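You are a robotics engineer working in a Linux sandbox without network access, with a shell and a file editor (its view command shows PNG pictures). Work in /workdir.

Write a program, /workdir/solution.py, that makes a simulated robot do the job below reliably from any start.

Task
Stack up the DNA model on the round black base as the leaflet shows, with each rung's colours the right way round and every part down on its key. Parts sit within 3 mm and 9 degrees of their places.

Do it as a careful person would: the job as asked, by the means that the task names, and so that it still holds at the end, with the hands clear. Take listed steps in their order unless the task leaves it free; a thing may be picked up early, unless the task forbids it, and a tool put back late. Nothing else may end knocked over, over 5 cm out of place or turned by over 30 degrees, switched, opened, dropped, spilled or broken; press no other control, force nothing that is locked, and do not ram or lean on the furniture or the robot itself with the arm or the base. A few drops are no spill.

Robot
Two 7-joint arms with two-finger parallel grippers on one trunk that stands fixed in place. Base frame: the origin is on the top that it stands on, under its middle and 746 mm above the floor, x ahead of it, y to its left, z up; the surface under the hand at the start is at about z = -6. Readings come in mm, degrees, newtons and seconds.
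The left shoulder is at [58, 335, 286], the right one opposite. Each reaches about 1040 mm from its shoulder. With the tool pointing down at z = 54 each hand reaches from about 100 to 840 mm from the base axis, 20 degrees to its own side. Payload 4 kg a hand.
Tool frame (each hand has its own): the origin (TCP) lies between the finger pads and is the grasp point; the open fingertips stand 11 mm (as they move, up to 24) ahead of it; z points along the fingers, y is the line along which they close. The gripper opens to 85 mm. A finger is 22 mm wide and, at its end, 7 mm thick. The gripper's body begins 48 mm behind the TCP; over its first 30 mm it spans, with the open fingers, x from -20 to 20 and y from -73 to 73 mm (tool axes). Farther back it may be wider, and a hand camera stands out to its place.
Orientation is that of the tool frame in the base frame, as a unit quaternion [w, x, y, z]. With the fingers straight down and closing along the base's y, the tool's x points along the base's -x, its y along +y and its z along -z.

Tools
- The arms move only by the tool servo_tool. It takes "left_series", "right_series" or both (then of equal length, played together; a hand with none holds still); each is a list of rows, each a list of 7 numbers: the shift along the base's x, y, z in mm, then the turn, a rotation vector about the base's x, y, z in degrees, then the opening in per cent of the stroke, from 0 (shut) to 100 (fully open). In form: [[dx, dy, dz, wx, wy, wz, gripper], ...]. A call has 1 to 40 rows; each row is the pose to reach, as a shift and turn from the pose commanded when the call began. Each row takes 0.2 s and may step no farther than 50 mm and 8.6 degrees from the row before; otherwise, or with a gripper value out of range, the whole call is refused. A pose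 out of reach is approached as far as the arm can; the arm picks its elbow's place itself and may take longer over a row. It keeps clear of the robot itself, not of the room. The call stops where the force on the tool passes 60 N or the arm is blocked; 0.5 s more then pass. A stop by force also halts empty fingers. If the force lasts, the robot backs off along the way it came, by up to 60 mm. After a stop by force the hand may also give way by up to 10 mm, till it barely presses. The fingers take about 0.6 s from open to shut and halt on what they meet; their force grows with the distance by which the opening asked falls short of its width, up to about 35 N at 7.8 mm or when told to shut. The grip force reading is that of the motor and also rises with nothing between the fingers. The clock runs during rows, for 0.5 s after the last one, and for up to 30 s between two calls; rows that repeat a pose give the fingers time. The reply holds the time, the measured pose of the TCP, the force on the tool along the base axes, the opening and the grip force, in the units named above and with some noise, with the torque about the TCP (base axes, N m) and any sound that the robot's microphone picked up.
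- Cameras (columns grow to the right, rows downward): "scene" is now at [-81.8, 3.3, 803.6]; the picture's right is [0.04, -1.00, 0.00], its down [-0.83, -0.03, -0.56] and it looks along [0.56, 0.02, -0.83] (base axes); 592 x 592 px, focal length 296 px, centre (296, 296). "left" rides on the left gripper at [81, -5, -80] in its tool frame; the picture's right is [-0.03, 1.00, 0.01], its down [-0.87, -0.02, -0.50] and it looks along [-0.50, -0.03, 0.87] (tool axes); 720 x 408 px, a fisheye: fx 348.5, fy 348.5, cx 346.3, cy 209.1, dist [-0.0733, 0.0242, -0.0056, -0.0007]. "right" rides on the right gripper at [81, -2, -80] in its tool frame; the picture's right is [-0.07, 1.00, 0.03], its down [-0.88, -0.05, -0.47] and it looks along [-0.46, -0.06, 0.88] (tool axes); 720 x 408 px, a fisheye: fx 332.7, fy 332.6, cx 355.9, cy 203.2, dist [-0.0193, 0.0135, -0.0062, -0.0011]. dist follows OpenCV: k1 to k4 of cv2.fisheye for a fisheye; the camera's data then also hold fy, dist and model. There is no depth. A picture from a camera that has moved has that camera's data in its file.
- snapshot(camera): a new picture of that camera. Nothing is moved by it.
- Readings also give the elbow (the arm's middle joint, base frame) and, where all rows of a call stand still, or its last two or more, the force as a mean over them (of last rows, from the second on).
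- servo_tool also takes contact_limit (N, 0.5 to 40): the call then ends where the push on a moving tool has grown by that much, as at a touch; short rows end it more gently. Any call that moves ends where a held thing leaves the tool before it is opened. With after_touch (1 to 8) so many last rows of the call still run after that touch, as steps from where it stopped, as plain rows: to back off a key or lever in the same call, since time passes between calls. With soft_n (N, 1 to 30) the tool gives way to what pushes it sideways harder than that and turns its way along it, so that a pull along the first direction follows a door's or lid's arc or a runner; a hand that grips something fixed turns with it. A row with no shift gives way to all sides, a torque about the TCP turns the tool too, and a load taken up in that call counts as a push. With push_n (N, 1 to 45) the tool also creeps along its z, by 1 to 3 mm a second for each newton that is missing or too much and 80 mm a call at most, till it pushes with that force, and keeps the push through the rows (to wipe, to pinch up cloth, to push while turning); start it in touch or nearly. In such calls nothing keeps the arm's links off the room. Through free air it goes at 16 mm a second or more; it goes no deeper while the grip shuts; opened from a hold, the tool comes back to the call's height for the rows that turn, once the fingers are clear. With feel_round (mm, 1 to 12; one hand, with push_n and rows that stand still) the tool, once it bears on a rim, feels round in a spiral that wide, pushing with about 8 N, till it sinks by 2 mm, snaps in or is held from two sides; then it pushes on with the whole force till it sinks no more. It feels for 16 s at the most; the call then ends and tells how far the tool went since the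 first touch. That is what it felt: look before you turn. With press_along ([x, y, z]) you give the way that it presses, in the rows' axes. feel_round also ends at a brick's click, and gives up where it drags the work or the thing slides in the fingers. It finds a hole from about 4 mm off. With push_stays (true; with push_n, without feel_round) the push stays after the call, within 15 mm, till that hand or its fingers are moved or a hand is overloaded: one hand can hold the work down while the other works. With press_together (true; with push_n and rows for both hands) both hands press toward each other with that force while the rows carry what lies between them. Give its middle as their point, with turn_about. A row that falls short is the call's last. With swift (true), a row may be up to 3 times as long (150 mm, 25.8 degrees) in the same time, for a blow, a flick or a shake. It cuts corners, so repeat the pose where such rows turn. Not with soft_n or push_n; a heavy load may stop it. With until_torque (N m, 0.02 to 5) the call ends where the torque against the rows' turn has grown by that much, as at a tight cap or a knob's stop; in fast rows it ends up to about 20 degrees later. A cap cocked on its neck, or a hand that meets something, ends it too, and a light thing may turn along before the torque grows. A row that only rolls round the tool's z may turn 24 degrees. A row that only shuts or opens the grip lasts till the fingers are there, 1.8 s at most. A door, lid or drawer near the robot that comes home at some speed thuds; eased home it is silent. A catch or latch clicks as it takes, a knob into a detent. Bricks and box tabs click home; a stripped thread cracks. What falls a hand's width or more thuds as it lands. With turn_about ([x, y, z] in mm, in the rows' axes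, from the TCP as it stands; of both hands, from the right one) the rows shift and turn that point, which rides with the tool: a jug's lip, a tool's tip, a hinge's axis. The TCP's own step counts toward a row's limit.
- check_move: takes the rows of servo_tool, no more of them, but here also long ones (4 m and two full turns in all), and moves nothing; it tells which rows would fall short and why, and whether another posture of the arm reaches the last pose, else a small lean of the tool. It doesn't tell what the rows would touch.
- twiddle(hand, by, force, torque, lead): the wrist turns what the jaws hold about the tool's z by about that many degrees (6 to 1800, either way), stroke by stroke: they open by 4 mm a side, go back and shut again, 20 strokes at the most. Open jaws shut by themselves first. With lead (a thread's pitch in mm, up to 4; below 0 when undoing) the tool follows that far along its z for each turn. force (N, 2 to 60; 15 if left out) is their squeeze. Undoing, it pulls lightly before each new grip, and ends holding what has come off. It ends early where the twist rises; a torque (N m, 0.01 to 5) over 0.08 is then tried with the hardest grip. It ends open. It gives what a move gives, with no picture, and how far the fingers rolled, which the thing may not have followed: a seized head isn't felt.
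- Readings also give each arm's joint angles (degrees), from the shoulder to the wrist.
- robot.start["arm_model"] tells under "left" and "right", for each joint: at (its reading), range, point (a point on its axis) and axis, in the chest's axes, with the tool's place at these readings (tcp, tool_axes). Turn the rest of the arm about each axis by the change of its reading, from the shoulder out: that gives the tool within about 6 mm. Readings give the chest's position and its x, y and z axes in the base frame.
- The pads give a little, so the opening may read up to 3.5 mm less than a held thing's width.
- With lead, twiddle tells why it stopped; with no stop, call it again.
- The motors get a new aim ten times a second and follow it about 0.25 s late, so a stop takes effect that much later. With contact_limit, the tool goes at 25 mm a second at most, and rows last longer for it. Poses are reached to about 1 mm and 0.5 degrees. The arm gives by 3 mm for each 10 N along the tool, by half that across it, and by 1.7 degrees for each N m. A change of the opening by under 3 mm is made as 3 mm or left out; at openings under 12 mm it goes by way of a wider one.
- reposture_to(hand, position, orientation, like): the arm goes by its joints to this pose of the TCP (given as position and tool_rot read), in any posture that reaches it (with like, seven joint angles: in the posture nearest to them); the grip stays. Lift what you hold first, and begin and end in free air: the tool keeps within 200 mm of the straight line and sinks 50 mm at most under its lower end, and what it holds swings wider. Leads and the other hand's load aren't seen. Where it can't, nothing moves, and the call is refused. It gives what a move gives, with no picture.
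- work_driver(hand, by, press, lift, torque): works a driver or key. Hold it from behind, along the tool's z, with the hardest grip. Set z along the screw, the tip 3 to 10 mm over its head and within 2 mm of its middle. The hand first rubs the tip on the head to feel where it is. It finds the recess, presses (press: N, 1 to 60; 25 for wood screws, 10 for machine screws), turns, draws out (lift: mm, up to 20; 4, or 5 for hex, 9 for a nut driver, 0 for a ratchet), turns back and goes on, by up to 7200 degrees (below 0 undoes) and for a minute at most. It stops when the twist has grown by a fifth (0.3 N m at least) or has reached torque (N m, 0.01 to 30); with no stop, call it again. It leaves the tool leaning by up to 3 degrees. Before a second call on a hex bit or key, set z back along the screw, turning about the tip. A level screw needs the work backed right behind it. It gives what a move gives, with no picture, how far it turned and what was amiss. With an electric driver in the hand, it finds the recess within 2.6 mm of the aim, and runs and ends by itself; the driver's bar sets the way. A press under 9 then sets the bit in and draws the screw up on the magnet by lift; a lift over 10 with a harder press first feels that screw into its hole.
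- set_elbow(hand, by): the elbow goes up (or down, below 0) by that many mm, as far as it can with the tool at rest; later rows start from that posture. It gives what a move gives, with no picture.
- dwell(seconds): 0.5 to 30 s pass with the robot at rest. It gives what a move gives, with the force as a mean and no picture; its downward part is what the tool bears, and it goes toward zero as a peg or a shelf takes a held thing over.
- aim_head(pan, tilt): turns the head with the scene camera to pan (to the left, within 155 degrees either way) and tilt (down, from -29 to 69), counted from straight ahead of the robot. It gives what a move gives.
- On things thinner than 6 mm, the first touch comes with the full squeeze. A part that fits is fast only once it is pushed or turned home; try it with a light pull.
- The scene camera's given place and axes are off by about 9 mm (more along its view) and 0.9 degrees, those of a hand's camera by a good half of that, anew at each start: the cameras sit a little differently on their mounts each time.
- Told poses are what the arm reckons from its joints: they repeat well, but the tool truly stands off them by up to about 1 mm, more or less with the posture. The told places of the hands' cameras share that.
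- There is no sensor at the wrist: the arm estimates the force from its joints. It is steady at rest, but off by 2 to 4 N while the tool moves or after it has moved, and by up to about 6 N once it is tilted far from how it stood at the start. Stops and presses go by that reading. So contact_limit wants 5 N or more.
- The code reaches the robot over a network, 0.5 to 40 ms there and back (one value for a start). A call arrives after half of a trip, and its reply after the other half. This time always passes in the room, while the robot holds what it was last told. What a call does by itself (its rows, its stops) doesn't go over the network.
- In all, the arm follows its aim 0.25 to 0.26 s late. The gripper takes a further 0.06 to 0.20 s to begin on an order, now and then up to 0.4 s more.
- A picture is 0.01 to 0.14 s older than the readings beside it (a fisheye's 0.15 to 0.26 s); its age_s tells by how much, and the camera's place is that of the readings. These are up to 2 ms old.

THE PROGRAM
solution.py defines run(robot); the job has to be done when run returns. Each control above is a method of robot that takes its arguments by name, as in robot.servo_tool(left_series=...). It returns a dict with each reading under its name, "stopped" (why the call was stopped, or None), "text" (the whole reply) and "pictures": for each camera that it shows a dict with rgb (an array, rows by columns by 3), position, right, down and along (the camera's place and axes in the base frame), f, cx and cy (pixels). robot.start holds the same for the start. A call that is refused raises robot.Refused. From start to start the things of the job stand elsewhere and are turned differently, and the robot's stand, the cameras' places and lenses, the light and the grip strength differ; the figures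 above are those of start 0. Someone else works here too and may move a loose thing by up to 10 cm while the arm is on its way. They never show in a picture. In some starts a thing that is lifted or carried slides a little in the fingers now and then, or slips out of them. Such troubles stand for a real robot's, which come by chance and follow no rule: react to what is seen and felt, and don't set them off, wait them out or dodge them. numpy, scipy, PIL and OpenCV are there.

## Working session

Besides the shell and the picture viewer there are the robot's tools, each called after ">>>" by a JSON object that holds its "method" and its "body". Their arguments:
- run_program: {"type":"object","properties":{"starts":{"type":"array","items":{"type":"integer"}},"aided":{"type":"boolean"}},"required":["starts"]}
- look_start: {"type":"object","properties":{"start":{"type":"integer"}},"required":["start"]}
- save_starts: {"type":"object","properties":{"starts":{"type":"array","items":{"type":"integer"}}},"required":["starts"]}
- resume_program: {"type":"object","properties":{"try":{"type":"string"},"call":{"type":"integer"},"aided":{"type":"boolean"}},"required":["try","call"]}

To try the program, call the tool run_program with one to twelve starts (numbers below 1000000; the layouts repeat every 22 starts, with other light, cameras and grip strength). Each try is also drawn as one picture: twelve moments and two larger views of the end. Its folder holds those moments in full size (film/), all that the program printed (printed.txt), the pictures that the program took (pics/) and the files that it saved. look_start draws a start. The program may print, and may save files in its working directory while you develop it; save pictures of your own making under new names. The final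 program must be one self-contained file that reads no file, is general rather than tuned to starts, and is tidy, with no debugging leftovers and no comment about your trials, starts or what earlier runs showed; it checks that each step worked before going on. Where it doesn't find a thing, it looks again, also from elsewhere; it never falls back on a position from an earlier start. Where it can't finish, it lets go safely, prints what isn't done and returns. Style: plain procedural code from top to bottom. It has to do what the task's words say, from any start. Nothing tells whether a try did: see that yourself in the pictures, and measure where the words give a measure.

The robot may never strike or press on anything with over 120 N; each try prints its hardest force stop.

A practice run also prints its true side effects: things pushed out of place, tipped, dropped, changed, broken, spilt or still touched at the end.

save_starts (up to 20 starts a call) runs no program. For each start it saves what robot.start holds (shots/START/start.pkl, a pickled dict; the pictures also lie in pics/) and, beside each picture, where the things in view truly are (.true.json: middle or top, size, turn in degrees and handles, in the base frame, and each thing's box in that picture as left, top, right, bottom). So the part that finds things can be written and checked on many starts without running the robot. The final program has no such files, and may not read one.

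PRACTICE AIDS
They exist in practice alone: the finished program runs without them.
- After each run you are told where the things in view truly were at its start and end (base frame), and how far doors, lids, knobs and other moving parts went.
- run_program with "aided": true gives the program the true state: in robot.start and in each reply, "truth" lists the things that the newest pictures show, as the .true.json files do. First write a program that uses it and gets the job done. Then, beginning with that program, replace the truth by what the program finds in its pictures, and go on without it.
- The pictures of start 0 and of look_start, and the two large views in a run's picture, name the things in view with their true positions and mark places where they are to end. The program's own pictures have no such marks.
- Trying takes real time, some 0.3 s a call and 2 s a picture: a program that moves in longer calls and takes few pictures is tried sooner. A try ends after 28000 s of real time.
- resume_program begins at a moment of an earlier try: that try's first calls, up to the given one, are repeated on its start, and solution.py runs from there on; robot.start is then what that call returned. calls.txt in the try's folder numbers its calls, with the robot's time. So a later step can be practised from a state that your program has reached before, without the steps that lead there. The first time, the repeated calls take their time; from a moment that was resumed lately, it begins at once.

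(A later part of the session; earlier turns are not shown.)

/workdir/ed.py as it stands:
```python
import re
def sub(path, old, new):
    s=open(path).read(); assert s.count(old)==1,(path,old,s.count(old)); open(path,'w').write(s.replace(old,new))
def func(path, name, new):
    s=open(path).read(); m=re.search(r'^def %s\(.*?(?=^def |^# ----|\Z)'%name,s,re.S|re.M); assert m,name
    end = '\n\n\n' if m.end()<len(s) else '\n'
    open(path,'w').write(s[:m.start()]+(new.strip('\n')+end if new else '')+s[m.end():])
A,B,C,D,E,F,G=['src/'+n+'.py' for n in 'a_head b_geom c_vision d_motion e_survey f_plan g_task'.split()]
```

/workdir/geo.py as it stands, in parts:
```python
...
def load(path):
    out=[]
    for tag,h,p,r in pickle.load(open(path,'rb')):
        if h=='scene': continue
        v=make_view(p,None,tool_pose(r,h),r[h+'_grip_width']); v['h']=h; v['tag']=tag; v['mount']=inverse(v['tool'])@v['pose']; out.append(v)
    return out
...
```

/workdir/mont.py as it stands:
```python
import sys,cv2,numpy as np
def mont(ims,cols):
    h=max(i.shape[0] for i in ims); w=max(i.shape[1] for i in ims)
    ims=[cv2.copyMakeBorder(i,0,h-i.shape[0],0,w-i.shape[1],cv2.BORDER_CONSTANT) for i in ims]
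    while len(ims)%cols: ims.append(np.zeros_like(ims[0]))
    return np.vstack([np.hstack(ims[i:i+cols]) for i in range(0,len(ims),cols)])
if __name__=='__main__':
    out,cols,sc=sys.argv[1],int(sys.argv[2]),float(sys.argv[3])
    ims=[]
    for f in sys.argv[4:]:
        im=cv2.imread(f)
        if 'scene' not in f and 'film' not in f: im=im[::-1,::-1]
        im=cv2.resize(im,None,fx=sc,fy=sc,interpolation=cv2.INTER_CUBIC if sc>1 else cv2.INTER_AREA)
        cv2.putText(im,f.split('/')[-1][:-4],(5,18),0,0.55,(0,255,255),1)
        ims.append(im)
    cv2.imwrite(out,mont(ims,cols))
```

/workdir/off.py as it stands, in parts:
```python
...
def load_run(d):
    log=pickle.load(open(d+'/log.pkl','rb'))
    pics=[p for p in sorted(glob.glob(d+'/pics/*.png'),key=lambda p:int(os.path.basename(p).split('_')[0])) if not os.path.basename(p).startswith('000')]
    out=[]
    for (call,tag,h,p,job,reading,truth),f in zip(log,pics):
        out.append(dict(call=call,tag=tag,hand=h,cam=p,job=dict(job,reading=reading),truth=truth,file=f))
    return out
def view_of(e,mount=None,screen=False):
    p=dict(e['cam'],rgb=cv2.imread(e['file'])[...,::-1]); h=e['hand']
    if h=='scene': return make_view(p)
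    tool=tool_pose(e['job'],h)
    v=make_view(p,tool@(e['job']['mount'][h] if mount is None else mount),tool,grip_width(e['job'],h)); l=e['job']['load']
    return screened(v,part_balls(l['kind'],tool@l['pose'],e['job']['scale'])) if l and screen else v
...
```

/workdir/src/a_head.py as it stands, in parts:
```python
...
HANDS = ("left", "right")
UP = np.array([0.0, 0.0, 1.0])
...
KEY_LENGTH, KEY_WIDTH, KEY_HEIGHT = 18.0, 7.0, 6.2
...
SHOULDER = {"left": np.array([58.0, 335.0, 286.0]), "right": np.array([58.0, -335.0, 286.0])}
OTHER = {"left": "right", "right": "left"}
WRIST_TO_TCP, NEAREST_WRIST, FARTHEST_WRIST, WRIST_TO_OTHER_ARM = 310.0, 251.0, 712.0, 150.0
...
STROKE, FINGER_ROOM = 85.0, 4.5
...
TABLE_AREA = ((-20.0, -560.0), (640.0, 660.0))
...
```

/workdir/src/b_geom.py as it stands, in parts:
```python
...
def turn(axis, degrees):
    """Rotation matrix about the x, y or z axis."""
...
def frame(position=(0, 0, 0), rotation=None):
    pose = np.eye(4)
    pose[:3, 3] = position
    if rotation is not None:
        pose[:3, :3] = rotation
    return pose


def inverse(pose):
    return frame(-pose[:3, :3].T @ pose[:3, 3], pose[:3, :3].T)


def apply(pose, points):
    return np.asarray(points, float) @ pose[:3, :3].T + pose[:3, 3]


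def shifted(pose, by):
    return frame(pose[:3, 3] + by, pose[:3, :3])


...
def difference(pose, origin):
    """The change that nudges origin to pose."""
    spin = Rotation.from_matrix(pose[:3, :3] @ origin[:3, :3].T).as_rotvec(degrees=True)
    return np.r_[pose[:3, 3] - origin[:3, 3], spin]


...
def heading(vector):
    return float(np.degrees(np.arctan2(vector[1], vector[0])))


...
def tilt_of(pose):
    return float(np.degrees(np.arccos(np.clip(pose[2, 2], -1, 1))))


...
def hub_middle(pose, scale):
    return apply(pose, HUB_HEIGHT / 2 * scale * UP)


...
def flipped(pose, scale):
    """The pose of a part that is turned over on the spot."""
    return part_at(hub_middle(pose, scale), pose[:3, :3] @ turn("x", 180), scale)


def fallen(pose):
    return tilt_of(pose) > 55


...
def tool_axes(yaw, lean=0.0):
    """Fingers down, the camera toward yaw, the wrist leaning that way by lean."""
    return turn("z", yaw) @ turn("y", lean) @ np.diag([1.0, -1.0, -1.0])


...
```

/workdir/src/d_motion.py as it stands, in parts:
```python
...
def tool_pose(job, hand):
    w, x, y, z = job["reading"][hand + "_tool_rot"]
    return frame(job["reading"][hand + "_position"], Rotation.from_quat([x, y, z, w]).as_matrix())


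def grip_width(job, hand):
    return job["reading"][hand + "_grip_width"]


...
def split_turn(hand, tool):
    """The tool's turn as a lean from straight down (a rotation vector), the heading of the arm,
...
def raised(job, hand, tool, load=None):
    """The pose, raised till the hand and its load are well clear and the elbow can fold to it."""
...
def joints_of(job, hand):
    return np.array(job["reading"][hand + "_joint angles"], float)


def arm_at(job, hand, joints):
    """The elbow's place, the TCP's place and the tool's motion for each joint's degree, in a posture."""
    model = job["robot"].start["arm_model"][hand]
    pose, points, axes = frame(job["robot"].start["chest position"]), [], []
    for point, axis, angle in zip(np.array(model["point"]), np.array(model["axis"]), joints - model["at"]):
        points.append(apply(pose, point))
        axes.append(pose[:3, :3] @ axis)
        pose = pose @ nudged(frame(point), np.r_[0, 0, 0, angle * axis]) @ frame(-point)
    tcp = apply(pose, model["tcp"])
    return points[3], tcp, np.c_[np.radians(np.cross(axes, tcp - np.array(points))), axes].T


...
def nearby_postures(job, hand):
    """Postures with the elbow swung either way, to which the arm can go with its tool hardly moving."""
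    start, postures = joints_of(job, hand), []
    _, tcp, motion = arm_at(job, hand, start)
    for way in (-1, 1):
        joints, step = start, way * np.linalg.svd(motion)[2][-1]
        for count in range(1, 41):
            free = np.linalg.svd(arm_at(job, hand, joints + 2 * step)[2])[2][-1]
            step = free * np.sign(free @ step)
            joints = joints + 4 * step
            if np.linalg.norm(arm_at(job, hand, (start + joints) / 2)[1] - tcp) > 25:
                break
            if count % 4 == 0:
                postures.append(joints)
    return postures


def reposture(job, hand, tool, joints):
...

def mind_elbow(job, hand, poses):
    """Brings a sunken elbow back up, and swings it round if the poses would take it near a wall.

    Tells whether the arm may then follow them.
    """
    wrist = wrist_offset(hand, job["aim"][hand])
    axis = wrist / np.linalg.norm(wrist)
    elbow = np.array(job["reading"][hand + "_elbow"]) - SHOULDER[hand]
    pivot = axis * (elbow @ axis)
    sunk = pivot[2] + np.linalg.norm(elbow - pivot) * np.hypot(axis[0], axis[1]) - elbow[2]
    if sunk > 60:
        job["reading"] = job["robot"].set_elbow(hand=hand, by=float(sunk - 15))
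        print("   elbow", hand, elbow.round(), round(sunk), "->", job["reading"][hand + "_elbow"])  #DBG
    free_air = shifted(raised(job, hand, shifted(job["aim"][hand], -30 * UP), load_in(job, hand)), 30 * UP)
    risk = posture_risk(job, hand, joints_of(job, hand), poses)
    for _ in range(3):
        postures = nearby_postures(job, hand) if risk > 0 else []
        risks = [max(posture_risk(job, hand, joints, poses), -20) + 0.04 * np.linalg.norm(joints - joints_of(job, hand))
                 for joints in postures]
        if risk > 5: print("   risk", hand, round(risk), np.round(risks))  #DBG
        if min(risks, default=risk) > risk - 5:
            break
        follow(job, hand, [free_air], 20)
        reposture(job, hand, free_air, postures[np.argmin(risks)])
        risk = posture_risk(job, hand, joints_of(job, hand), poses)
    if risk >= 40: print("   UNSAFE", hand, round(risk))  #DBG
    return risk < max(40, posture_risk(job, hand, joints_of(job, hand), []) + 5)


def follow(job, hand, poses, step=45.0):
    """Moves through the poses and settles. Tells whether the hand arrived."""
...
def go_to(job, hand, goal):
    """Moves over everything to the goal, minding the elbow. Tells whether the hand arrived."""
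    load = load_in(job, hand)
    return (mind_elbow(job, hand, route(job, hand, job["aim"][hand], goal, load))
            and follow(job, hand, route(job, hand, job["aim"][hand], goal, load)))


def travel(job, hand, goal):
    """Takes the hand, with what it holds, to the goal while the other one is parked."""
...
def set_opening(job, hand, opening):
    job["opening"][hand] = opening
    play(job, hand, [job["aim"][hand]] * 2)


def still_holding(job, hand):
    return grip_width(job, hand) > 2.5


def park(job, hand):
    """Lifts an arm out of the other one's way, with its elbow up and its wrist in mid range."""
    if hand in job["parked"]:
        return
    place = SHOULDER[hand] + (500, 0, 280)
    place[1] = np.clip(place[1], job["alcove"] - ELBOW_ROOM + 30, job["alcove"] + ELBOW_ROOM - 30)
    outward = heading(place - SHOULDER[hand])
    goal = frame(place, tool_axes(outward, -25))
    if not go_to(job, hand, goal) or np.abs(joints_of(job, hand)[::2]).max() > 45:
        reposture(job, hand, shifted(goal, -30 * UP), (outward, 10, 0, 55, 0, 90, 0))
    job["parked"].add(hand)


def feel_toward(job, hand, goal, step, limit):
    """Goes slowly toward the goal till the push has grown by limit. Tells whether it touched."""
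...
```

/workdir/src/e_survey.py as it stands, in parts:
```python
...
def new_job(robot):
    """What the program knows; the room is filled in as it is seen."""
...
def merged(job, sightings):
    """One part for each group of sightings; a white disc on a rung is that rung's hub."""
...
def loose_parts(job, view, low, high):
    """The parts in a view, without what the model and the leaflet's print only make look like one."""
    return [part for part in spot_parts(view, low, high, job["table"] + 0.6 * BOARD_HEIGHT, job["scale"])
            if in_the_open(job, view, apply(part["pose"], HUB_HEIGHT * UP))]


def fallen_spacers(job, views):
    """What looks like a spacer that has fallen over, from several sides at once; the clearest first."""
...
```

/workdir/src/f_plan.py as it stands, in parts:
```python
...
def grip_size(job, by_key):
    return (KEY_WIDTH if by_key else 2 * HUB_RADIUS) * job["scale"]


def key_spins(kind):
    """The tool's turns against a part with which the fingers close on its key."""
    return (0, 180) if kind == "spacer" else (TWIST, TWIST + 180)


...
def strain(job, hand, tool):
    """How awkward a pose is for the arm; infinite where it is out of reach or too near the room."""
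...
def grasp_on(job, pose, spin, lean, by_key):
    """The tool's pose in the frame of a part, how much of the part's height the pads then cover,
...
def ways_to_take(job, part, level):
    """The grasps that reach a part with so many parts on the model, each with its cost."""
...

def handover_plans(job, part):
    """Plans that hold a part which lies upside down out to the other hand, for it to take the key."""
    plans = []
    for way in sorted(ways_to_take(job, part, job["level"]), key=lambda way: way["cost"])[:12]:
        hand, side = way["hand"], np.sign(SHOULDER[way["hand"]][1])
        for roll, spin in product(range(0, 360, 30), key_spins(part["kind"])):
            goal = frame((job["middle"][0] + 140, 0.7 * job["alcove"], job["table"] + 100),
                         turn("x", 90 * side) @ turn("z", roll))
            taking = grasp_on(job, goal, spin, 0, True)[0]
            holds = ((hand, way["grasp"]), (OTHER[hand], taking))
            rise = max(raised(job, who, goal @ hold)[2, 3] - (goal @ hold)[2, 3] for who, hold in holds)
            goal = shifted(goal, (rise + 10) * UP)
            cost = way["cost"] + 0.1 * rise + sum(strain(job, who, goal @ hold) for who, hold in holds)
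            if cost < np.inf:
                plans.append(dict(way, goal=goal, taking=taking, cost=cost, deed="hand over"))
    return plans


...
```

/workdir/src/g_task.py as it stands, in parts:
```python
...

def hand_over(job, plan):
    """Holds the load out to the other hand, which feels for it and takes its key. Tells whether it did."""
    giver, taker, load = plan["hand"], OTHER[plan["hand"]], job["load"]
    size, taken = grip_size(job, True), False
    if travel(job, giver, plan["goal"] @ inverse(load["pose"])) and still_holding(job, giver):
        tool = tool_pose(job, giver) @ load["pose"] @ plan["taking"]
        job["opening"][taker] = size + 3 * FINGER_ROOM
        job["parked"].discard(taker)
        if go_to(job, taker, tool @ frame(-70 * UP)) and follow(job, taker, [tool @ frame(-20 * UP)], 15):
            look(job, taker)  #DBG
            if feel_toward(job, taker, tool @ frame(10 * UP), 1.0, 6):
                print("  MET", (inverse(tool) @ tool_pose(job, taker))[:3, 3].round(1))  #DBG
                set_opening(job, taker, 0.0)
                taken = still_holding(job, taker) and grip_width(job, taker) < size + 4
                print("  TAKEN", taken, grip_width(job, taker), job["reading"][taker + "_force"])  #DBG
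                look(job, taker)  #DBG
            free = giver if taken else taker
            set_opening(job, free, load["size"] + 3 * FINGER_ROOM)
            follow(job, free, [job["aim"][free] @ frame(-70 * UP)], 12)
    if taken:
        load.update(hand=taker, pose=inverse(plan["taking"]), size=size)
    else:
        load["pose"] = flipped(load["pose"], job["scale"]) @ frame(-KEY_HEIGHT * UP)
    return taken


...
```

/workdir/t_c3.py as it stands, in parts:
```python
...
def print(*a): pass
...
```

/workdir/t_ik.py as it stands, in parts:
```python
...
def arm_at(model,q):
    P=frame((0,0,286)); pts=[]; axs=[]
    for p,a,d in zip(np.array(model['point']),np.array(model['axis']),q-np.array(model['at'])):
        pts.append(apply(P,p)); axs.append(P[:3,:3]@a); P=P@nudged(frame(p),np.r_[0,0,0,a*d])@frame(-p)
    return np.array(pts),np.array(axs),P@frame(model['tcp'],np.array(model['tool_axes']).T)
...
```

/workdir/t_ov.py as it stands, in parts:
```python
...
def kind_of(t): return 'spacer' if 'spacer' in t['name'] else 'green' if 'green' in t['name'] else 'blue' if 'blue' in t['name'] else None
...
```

```bash
cd /workdir && python3 odd.py runs/017_* | cut -c1-3500; grep -h "risk\|reposture\|elbow\|check" runs/017_*/out.txt | cut -c1-170 | head -40
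```

```text
017_start0 @85 FLIP True | @87 FLIP True True | insp0.94 | @118 survey 0 15 [('green', [383.0, 156.0, 14.0], 149)] | @123 loose green left [384.3 157.8 13.6] 41.0 tilt 150.3 0.83 | @124 hand37/180 | @133 MET [-0.2 0.8 2.5] | @134 TAKEN True 6.8 [1.4, 0.8, 2.0] | @177 FLIP True | @179 FLIP True True | insp0.82 | @215 survey 0 14 [('spacer', [389.0, 97.0, 9.0], 180)] | @220 loose spacer left [389.5 96.9 -1.2] -72.4 tilt 0.0 0.0 | insp0.86 | @241 survey 0 14 [('spacer', [383.0, 21.0, 9.0], 161)] | @247 lay120/6 | @292 DROP blue True [390. 198. 105.] | insp0.83 | @318 survey 0 13 [('spacer', [390.0, 97.0, 11.0], 180)] | @355 DROP spacer True [390. 148. 138.] | insp0.78 | @378 survey 0 11 True | @396 survey 1 11 True | @414 survey 2 12 [('spacer', [399.0, 69.0, 9.0], 154), ('spacer', [427.0, -156.0, 6.0], 102)] | @420 loose spacer left [428.3 -156.2 8.3] 81.0 tilt 98.7 0.34 | insp0.85 | @444 survey 0 11 True | @462 survey 1 12 [('spacer', [160.0, 85.0, 5.0], 90)] | @468 loose spacer right [161.1 84.6 5.2] 177.9 tilt 91.5 0.8 | @469 tip0/92 | @472 TIP [0.1 1.3 2.1 0.3 -0. -0.2] | insp0.74 | @526 Not done: the robot refused a move (end of test). The model has 4 of its 15 parts.
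017_start9 @84 servo_tool ['the left upper arm leant on something, up to 74 N', 'stopped in row 21 (left hand): | @84 ! left [-25.7 -68. -142.3 21.1 -32.2 -6.8] stopped in row 21 (left hand): the arm was blocked (u | @85 set_elbow ['left hand out of reach, approached as far as the arm can: row 1'] | @91 FLIP True | @95 FLIP True True | insp0.93 | @154 survey 0 15 [('green', [471.0, -176.0, 12.0], 149)] | @191 servo_tool ['the left upper arm leant on something, up to 156 N', 'stopped in row 17 (left hand | @191 ! left [-32.2 -31.1 -140.7 26. -34.7 -8.6] stopped in row 17 (left hand): the arm was blocked ( | @192 set_elbow ['left hand out of reach, approached as far as the arm can: row 1'] | @196 FLIP True | @200 FLIP True True | insp0.84 | @233 survey 0 14 [('green', [471.0, -175.0, 12.0], 150)] | @274 DROP blue True [390. 149. 83.] | insp0.87 | @305 survey 0 13 [('green', [472.0, -176.0, 13.0], 149), ('spacer', [389.0, 81.0, 6.0], 165)] | @334 loose spacer left [390. 82.9 9.1] 0.5 tilt 149.3 0.89 | @340 loose spacer left [389.9 83. 8.4] 0.1 tilt 150.4 0.98 | @341 hand3/180 | @352 MET [-0.1 -0. 3.3] | @353 TAKEN True 6.8 [-2.4, -1.7, 0.3] | @377 ! right [-0.2 -6.2 -23. 12.3 -19.5 -12.4] None [68.0, 79.9, 27.1, 27.2, 2.2, 117.3, 15.2] | @378 ! right [44.5 -44.5 -29.5 0.4 0. 0.] None [68.4, 79.9, 26.9, 26.7, 1.7, 117.6, 14.6] | @379 ! right [-5.6 -1.7 -21.7 12.3 -19.5 -11.8] None [68.6, 79.9, 27.0, 26.9, 2.2, 117.6, 15.0] | @379 DROP spacer False [390. 74. 102.] | @381 ! right [0.5 -29.3 -23.8 0.4 0.1 0.3] None [69.4, 79.8, 30.2, 27.3, -0.5, 117.2, 16.4] | insp0.79 | @407 survey 0 12 [('green', [472.0, -176.0, 11.0], 150), ('spacer', [366.0, 70.0, 8.0], 180)] | @412 loose spacer left [366. 69.3 9.8] -81.9 tilt 179.1 0.94 | @413 hand6/180 | @428 MET [-0.2 0.7 3.3] | @429 TAKEN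 True 6.8 [-0.6, -2.9, 0.7] | @468 Not done: the robot refused a move (end of test). The model has 4 of its 15 parts.
@15    elbow left [304. -97. 278.] 80 -> [269.0, 196.0, 625.0]
@66    reposture right [-29.  17. -48.  48.  20.  95. -10.] [161.0, -393.9, 689.0] -> [-2. 10. -1. 58.  0. 87.  1.] [134.9, -338.0, 700.2] 3.3 None
@82    risk left 195 [198. 200. 202. 203. 205. 206. 192. 182. -17. -17. -17.]
@84    reposture left [ 45.  17.   9. 134.  -6.  30. -79.] [153.1, 246.0, 687.8] -> [ 74.  21.  47. 134. -28.  34. -52.] [111.1, 181.8, 677.0] 14.7 None
@90    risk left 44 [ 88. 129. 165.   2. -19. -18. -17. -17.]
@92    reposture left [-30.  53. -22. 124. -72.  74.  74.] [347.1, 502.9, 539.9] -> [-15.  50.  -2. 124. -76.  90.  78.] [369.0, 419.1, 557.0] 1.0 None
@168    reposture right [ 37.  17.  65.  50. -25.  97.  15.] [169.1, -260.0, 686.0] -> [ 1. 10.  3. 58. -1. 87.  1.] [135.1, -334.0, 699.9] 3.1 None
@176    risk left 14 [162. 159. 180. 152. 129. 188. 191. 192.]
@182    risk left 46 [ 90. 130. 166.  18.  15.  13.  10.   5.]
@184    reposture left [ -30.   54.  -23.  123.  109.  -74. -101.] [348.1, 504.0, 537.9] -> [   1.   51.   20.  124.  101. -106.  -93.] [390.0, 331.0, 547.1] 11.5 None
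@184    risk left 8 [  3.  -6. -12. -14. -14.  12.  15.  20.  52.  95.]
@186    reposture left [  -1.   51.   18.  124.  101. -105.  -93.] [389.0, 339.2, 549.0] -> [   0.   51.   19.  124.  101. -106.  -93.] [390.1, 334.0, 548.0] 49.5 None
@186    risk left 8 [  3.  -5. -12. -14. -14.  12.  16.  20.  54.  97.]
@188    reposture left [  -0.   51.   18.  124.  101. -104.  -94.] [388.0, 339.0, 550.1] -> [   1.   51.   20.  124.  101. -106.  -93.] [390.2, 330.9, 547.1] 48.5 None
@190    reposture left [  27.   14.   44.   50.  164.  -95. -170.] [156.1, 289.0, 694.1] -> [ 2. 10.  4. 58. -2. 86.  2.] [134.2, 332.1, 700.1] 4.5 None
@252    elbow right [ -3. 375. 201.] 64 -> [119.1, 5.0, 533.1]
@304    risk left 10 [ 49.  91. 134. 176. 214. -19. -19. -18. -18. -10.   3.  15.  28.  40.  52.]
@306    reposture left [ -91.   18. -102.  138.    5.   42.   70.] [45.0, 455.9, 686.8] -> [ -94.   16. -103.  138.    1.   42.   76.] [39.9, 434.9, 693.1] 6.1 None
@310    reposture left [-149.  -19. -117.   48.  -28.   98.   18.] [173.9, 245.8, 681.9] -> [-1. 10. -0. 58. -0. 86.  1.] [133.8, 337.0, 699.9] 3.5 None
@428    risk left 105 [137. 163. 183. 194.  73.  38.   1. -18. -17.]
@430    reposture left [-49.  23. -93. 135.  21.  37.  26.] [154.1, 455.9, 676.3] -> [-42.   4. -70. 135. -14.  36.  68.] [72.0, 354.0, 706.0] 1.7 None
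@436    reposture left [-31.  19. -56.  48.  24.  96. -12.] [167.2, 404.9, 686.0] -> [-1. 10.  1. 58. -1. 87.  1.] [137.1, 336.0, 700.0] 2.7 None
@481    reposture right [-16.  22. -69. 125.  21.  36.  20.] [203.9, -380.0, 678.1] -> [-11.  18. -61. 125.  12.  35.  30.] [181.0, -362.0, 688.0] 0.4 None
@483    risk right 16 [ 62. 102. 138. 169. -19. -19. -18. -18. -17. -16. -16.]
@485    reposture right [-50.  15. -79. 132.   3.  36.  56.] [118.9, -417.1, 693.0] -> [-46.  11. -70. 132.  -6.  37.  66.] [102.9, -389.1, 700.0] 0.6 None
@491    reposture right [-144.  -27.  -87.   48.  -49.  106.   27.] [214.0, -202.1, 656.0] -> [-2. 10. -2. 58.  0. 87.  0.] [136.1, -338.1, 700.1] 3.2 None
@506    elbow left [-124. -243.  323.] 65 -> [15.8, 137.0, 657.9]
@526    reposture left [-148.  -20. -111.   48.  -32.   99.   20.] [180.9, 237.0, 678.0] -> [ 0. 10.  2. 58. -1. 87.  1.] [133.9, 335.1, 700.0] 3.4 None
@63    reposture right [  8.  -3.  11. 140. -21.  44. 103.] [42.9, -338.0, 706.1] -> [-70.  -2. -64. 138. -24.  46. 108.] [45.1, -316.1, 706.1] 3.6 None
@65    reposture right [-141.  -26.  -92.   47.  -46.  105.   25.] [199.9, -202.0, 661.9] -> [ 1. 10. -1. 58. -0. 86.  1.] [135.0, -333.9, 700.1] 3.5 None
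@81    risk left 127 [127. 123.  10. 125. 119. 108.  91.]
@83    reposture left [ 46.  43. -32.  91.  27.  54.  51.] [262.9, 130.2, 596.0] -> [ 33.  54. -59.  90.  49.  65.  35.] [346.0, 154.0, 540.0] 5.7 None
@83    risk left 27 [ 60. 113.  90.  42. 124. 128. 129. 126.]
@85    set_elbow ['left hand out of reach, approached as far as the arm can: row 1']
@85    elbow left [284. 307.  18.] 221 -> [349.1, 631.8, 335.0]
@85    risk left 75 [ 83.  89.  93.  98. 102. 106. 110. 114. 118. 120.  66.  57.  46.  30.]
@87    reposture left [-45.  80. -65. 133. -42.   4.  80.] [346.0, 630.1, 361.2] -> [-40.  70. -54. 133. -80.  18. 116.] [359.0, 587.9, 432.9] 6.4 None
@87    risk left 25 [ -5. -19. -18. -17.  46.  60.  70.  79.  86.  92.]
@89    reposture left [-40.  70. -54. 133. -80.  18. 116.] [359.0, 587.9, 432.9] -> [-29.  60. -37. 134. -86.  36. 121.] [372.9, 511.9, 501.2] 0.8 None
@91    risk right 50 [ 97. 151. 222. 299. 309.  10.  -8. -15. -17. -17. -16.]
```

```bash
cd /workdir; grep -n "tool_axes" t_ik.py; cat > e5.py <<'E'
from ed import *
sub(D,"The elbow's place, the TCP's place and","The elbow's place, the tool's pose and")
sub(D,'''    tcp = apply(pose, model["tcp"])
    return points[3], tcp, np.c_[np.radians(np.cross(axes, tcp - np.array(points))), axes].T
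''','''    tool = pose @ frame(model["tcp"], Rotation.from_matrix(np.transpose(model["tool_axes"])).as_matrix())
    return points[3], tool, np.c_[np.radians(np.cross(axes, tool[:3, 3] - np.array(points))), axes].T
''')
sub(D,"_, tcp, motion = arm_at(job, hand, start)","_, tool, motion = arm_at(job, hand, start)")
sub(D,"(start + joints) / 2)[1] - tcp) > 25","(start + joints) / 2)[1][:3, 3] - tool[:3, 3]) > 25")
sub(D,'''def mind_elbow(job''','''def swing_to(job, hand, tool):
    """Goes by the joints to a pose, with the elbow straight up. Tells whether the hand arrived."""
    joints = np.array([0, 30, 0, 100, -90 * tool[1, 2], 70, split_turn(hand, tool)[2]])
    free = np.diag([1, 1, 0, 1, 1, 1, 1])
    for _ in range(30):
        _, reached, motion = arm_at(job, hand, joints)
        joints += 0.3 * np.linalg.pinv(motion @ free) @ difference(tool, reached)
    reposture(job, hand, tool, joints)
    return np.abs(difference(tool_pose(job, hand), tool)).max() < 5


def mind_elbow(job''')
E
python3 e5.py; python3 - <<'E'
import off
from off import *
np.set_printoptions(suppress=True,linewidth=200,precision=0)
st=pickle.load(open('shots/9/start.pkl','rb'))
class Rb: start=st
job=new_job(Rb)
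for h in HANDS: print(difference(arm_at(job,h,joints_of(job,h))[1],tool_pose(job,h)))
for q in ([0,30,0,100,90,90,0],[0,30,0,100,0,50,40],[20,30,0,100,0,50,0]):
  for h in HANDS:
    T=arm_at(job,h,np.array(q,float))[1]; print(h,q,T[:3,3],T[:3,2]*10,T[:3,0]*10,np.array(split_turn(h,T)[1:]))
E
```

```text
8:    return np.array(pts),np.array(axs),P@frame(model['tcp'],np.array(model['tool_axes']).T)
[0. 0. 0. 0. 0. 0.]
[ 0. -1. -0. -0. -0. -0.]
left [0, 30, 0, 100, 90, 90, 0] [511. 638. 448.] [ 0. 10.  0.] [ 8. -0. -6.] [ -1. -39.]
right [0, 30, 0, 100, 90, 90, 0] [ 511. -639.  448.] [ -0. -10.  -0.] [ 8.  0. -6.] [ 1. 39.]
left [0, 30, 0, 100, 0, 50, 40] [511. 329. 138.] [ -0.   0. -10.] [ 8. -6. -0.] [ -1. -39.]
right [0, 30, 0, 100, 0, 50, 40] [ 511. -329.  138.] [  0.  -0. -10.] [8. 6. 0.] [ 1. 39.]
left [20, 30, 0, 100, 0, 50, 0] [484. 174. 138.] [ -0.   0. -10.] [ 9. -3. -0.] [-21.   1.]
right [20, 30, 0, 100, 0, 50, 0] [ 484. -174.  138.] [  0.   0. -10.] [9. 3. 0.] [21. -1.]
```

```bash
cd /workdir && cat > e6.py <<'E'
from ed import *
sub(D,'''    joints = np.array([0, 30, 0, 100, -90 * tool[1, 2], 70, split_turn(hand, tool)[2]])
    free = np.diag([1, 1, 0, 1, 1, 1, 1])
''','''    side, free = np.sign(SHOULDER[hand][1]), np.diag([1, 1, 0, 1, 1, 1, 1])
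    joints = np.array([0, 30, 0, 100, 90 * side * tool[1, 2], 70, -side * split_turn(hand, tool)[2]])
''')
sub(D,'''    outward = heading(place - SHOULDER[hand])
    goal = frame(place, tool_axes(outward, -25))
''','''    goal = frame(place, tool_axes(heading(place - SHOULDER[hand]), -25))
''')
sub(D,"reposture(job, hand, shifted(goal, -30 * UP), (outward, 10, 0, 55, 0, 90, 0))","swing_to(job, hand, shifted(goal, -30 * UP))")
func(F,'handover_plans','''def handover_plans(job, part):
    """Plans that hold a part which lies upside down out to the other hand, for it to take the key."""
    meeting, plans = (440, 0.5 * job["alcove"], job["table"] + 340), []
    ways = sorted(ways_to_take(job, part, job["level"]), key=lambda way: way["cost"])[:24]
    for way, roll, spin in product(ways, range(-90, 91, 30), key_spins(part["kind"])):
        hand = way["hand"]
        goal = frame(meeting, turn("x", -90 * np.sign(SHOULDER[hand][1])) @ tool_axes(roll)) @ inverse(way["grasp"])
        taking = grasp_on(job, goal, spin, 0, True)[0]
        cost = way["cost"] + 0.05 * abs(roll) + strain(job, OTHER[hand], goal @ taking)
        if cost < np.inf:
            plans.append(dict(way, goal=goal, taking=taking, cost=cost, deed="hand over"))
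    return plans
''')
func(G,'hand_over','''def hanging(job, hand, tool):
    """A pose with the fingers down from which the hand can swing to this level one."""
    wrist = tool[:3, 3] - WRIST_TO_TCP * tool[:3, 2]
    _, outward, roll = split_turn(hand, tool)
    return raised(job, hand, frame((*wrist[:2], job["table"] + 220), tool_axes(outward + roll)))


def take_key(job, hand, tool):
    """Feels along the fingers for a part in the other hand and shuts them. Tells whether they hold its key."""
    if not follow(job, hand, [tool @ frame(-20 * UP)], 15) or not feel_toward(job, hand, tool @ frame(10 * UP), 1.0, 6):
        return False
    print("  MET", (inverse(tool) @ tool_pose(job, hand))[:3, 3].round(1))  #DBG
    set_opening(job, hand, 0.0)
    print("  TAKEN", grip_width(job, hand))  #DBG
    return still_holding(job, hand) and grip_width(job, hand) < grip_size(job, True) + 4


def hand_over(job, plan):
    """Turns the load over by holding it out level to the other hand. Tells whether that one took it."""
    giver, taker, load = plan["hand"], OTHER[plan["hand"]], job["load"]
    level = {giver: plan["goal"] @ inverse(load["pose"]), taker: plan["goal"] @ plan["taking"] @ frame(-70 * UP)}
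    ready = {hand: hanging(job, hand, tool) for hand, tool in level.items()}
    job["opening"][taker], taken = grip_size(job, True) + 3 * FINGER_ROOM, False
    if travel(job, giver, ready[giver]) and still_holding(job, giver):
        job["parked"].clear()
        if go_to(job, taker, ready[taker]) and all(swing_to(job, hand, tool) for hand, tool in level.items()):
            taken = still_holding(job, giver) and take_key(job, taker, tool_pose(job, giver) @ load["pose"] @ plan["taking"])
            free = giver if taken else taker
            set_opening(job, free, load["size"] + 3 * FINGER_ROOM)
            for hand in (free, OTHER[free]):
                follow(job, hand, [job["aim"][hand] @ frame(-50 * UP)], 12)
        for hand in HANDS:
            swing_to(job, hand, ready[hand])
    if taken:
        load.update(hand=taker, pose=inverse(plan["taking"]), size=grip_size(job, True))
    else:
        load["pose"] = flipped(load["pose"], job["scale"]) @ frame(-KEY_HEIGHT * UP)
    return taken
''')
E
python3 e6.py; cat > t_sv.py <<'E'
# replays surveys of a run offline: t_sv.py rundir lastcall nviews
from t_ov import *
d=sys.argv[1]; L=[e for e in load_run(d) if e['tag'][1]=='survey' and e['call']<=int(sys.argv[2])][-int(sys.argv[3]):]
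job=L[-1]['job']; s=job['scale']; V=[view_of(e) for e in L]; S=[]
T={(kind_of(t),tuple(np.round(np.array(t['centre'])/8))):t for e in L for t in e['truth'] if kind_of(t) and t['centre'][2]<28}
for v in V:
    c=v['pose'][:3,3]+v['pose'][:3,2]*290
    S+=[(p,v) for p in loose_parts(job,v,np.maximum(c[:2]-300,TABLE_AREA[0]),np.minimum(c[:2]+300,TABLE_AREA[1]))]
job['parts']=merged(job,S); t0=time.time(); X=fallen_spacers(job,V); print('time',round(time.time()-t0))
for t in T.values():
    m=[round(tilt_of(p['pose'])) for p in job['parts'] if np.linalg.norm(hub_middle(p['pose'],s)[:2]-t['centre'][:2])<12 and p['kind']==kind_of(t)]
    if t['tilt']>40 or not m: print(kind_of(t),t['centre'],t['tilt'],m,[round(p['share'],2) for p,v in S if np.linalg.norm(hub_middle(p['pose'],s)[:2]-t['centre'][:2])<16])
print([(hub_middle(p['pose'],s).round().tolist(),round(tilt_of(p['pose'])),round(p['share'],2)) for p in X[:6]])
E
python3 t_sv.py runs/017_start0 396 16;python3 t_sv.py runs/017_start0 414 24; python3 t_sv.py runs/017_start0 462 16; python3 t_sv.py runs/017_start0 241 8; python3 - <<'E'
from t_ov import *
L=load_run('runs/017_start0'); last=None
for e in L:
    if e['call']>180:
        now=sorted((tuple(t['centre']),t['tilt']) for t in e['truth'] if kind_of(t)=='spacer' and t['tilt']>40)
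        if now and now!=last: print(e['call'],now,end=' '); last=now
L=load_run('runs/017_start9'); e=[e for e in L if e['call']>155][0]; job=e['job']
p=[p for p in job['parts'] if fallen(p['pose'])][0]
print(); print(sorted((round(w['cost']),w['hand']) for w in ways_to_take(job,p,0))[:5], grasp_on(job,flipped(p['pose'],1),0,0,False)[1:])
E
```

```text
time 44
spacer [397.0, 73.0, 2.0] 149 [19] [0.87, 0.65, 0.75]
spacer [161.0, 93.0, 6.0] 90 [] [0.63]
[]
time 46
spacer [397.0, 73.0, 2.0] 149 [154] [0.87, 0.65, 0.75, 0.99, 0.63, 0.68, 0.75, 0.93]
spacer [161.0, 93.0, 6.0] 90 [] [0.63]
[([431.0, -156.0, 5.0], 102, 0.57)]
time 56
spacer [397.0, 73.0, 2.0] 149 [17] [0.79, 0.69, 0.76]
spacer [161.0, 93.0, 6.0] 90 [] []
[([161.0, 90.0, 5.0], 90, 0.7)]
time 41
spacer [385.0, 19.0, 2.0] 149 [161] [0.82, 0.85, 0.65]
[]
196 [((389.0, 98.0, 1.0), 180)] 218 [((385.0, 19.0, 2.0), 149)] 259 [((390.0, 98.0, 1.0), 180)] 359 [((161.0, 93.0, 6.0), 90), ((397.0, 73.0, 2.0), 149)] 475 [((397.0, 73.0, 2.0), 149)] 
[] (np.float64(6.84623298059708), 100.0)
```

```bash
cd /workdir && ls && wc -l src/* && cat build.sh && cat dev/flip.py
```

```text
acc.py
build.sh
chk.py
dev
e1.py
e2.py
e3.py
e4.py
e5.py
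e6.py
ed.py
geo.py
geo0.pkl
lf.py
lf2.py
mkres.py
mont.py
o1.txt
o2.txt
odd.py
off.py
ov.pkl
pics
pock.pkl
runs
seg.sh
shots
show.py
show2.py
show3.py
show4.py
show5.py
show6.py
sm.py
solution.py
src
src_bak_011
src_bak_012
src_bak_013
src_bak_014
src_bak_016
start0
t_all.py
t_b.py
t_bev.py
t_c2.py
t_c3.py
t_cal.py
t_cal2.py
t_fake.py
t_ih.py
t_ik.py
t_key.py
t_loose.py
t_ov.py
t_ov2.py
t_ph.py
t_plan.py
t_pock.py
t_pock2.py
t_rest.py
t_scene.py
t_st.py
t_surv.py
t_sv.py
t_sw.py
t_z.py
tab.py
v
    73 src/a_head.py
   226 src/b_geom.py
   393 src/c_vision.py
   317 src/d_motion.py
   280 src/e_survey.py
   252 src/f_plan.py
   449 src/g_task.py
  1990 total
#!/bin/bash
# build.sh [dev file ...] | build.sh final
cd /workdir
if [ "$1" = final ]; then cat src/[a-z]_*.py | grep -v '#DBG$' > solution.py; else cat src/[a-z]_*.py "$@" dev/log.py > solution.py; fi
python3 -c "import ast;ast.parse(open('solution.py').read())" && wc -l solution.py


true_put, true_size, true_transfer, DONE = put_on_model, grip_size, transfer, set()
MOST_ATTEMPTS = 7
def turn_down(job, kind):
    """dev: lays an upright part upside down"""
    global grip_size
    ways = [w for p in job["parts"] if p["kind"] == kind and not fallen(p["pose"]) for w in ways_to_take(job, p, job["level"]) if w["by_key"]]
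    way = min(ways, key=lambda w: w["cost"])
    if not measure_loose(job, way): return
    way = min((w for w in ways_to_take(job, way["part"], job["level"]) if w["by_key"] and w["hand"] == way["hand"]), key=lambda w: w["cost"])
    hand, side, plans = way["hand"], np.sign(SHOULDER[way["hand"]][1]), []
    for roll, spin in product(range(0, 360, 30), (0, 180)):
        goal = frame((job["middle"][0] + 140, 0.7 * job["alcove"], job["table"] + 250), turn("x", -90 * side) @ turn("z", roll))
        taking = flipped(frame(), job["scale"]) @ grasp_on(job, goal, spin, 0, False)[0]
        plans.append(dict(way, goal=goal, taking=taking, cost=abs(split_turn(hand, goal @ way["grasp"])[2]) ** 2 + abs(split_turn(OTHER[hand], goal @ taking)[2]) ** 2))
    plan = min(plans, key=lambda p: p["cost"]); taker = OTHER[hand]
    if not grip(job, plan): return
    load = job["load"]
    print("FLIP", travel(job, hand, plan["goal"] @ inverse(load["pose"])))
    tool = tool_pose(job, hand) @ load["pose"] @ plan["taking"]
    job["opening"][taker] = 40; job["parked"].discard(taker)
    print("FLIP", go_to(job, taker, tool @ frame(-70 * UP)), follow(job, taker, [tool @ frame(-1 * UP)], 8))
    set_opening(job, taker, 0); set_opening(job, hand, 20); follow(job, hand, [job["aim"][hand] @ frame(-70 * UP)], 12)
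    load.update(hand=taker, size=grip_size(job, False), pose=flipped(inverse(plan["taking"]), job["scale"]) @ frame(-KEY_HEIGHT * UP, turn("x", RNG.choice([0, 20, -20]))))
    empty_hand(job)
def put_on_model(job, hand, goal):
    if job["level"] in DONE: return true_put(job, hand, goal)
    DONE.add(job["level"])
    places = sorted(free_places(job, job["load"]), key=lambda p: abs(p[0, 3] - 370) + .3 * abs(p[1, 3] - job["alcove"]) + RNG.uniform(0, 60))
    spot = places[0][:3, 3]; out = heading(spot - SHOULDER[hand])
    axes = turn("x", np.sign(spot[1] - job["alcove"]) * RNG.uniform(62, 80)) @ tool_axes(0 if job["load"]["kind"] != "spacer" else -90 * np.sign(spot[1] - job["alcove"]))
    tool = raised(job, hand, frame(spot, axes), job["load"])
    print("DROP", job["load"]["kind"], travel(job, hand, tool), tool[:3, 3].round())
    set_opening(job, hand, 60); follow(job, hand, [job["aim"][hand] @ frame(-40 * UP)], 40); job["load"] = None
    return False
def transfer(job, parts, direct=True):
    global RNG
    if not DONE: RNG = np.random.default_rng(int(job["middle"][1] * 10 + 5000))
    if job["level"] >= LAST: raise job["robot"].Refused("end of test")
    if job["level"] not in DONE and job["level"] in TURNED:
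        DONE.add(job["level"]); turn_down(job, job["order"][job["level"]][0]); return False
    return true_transfer(job, parts, direct)
LAST, TURNED = 4, (0, 1)
```

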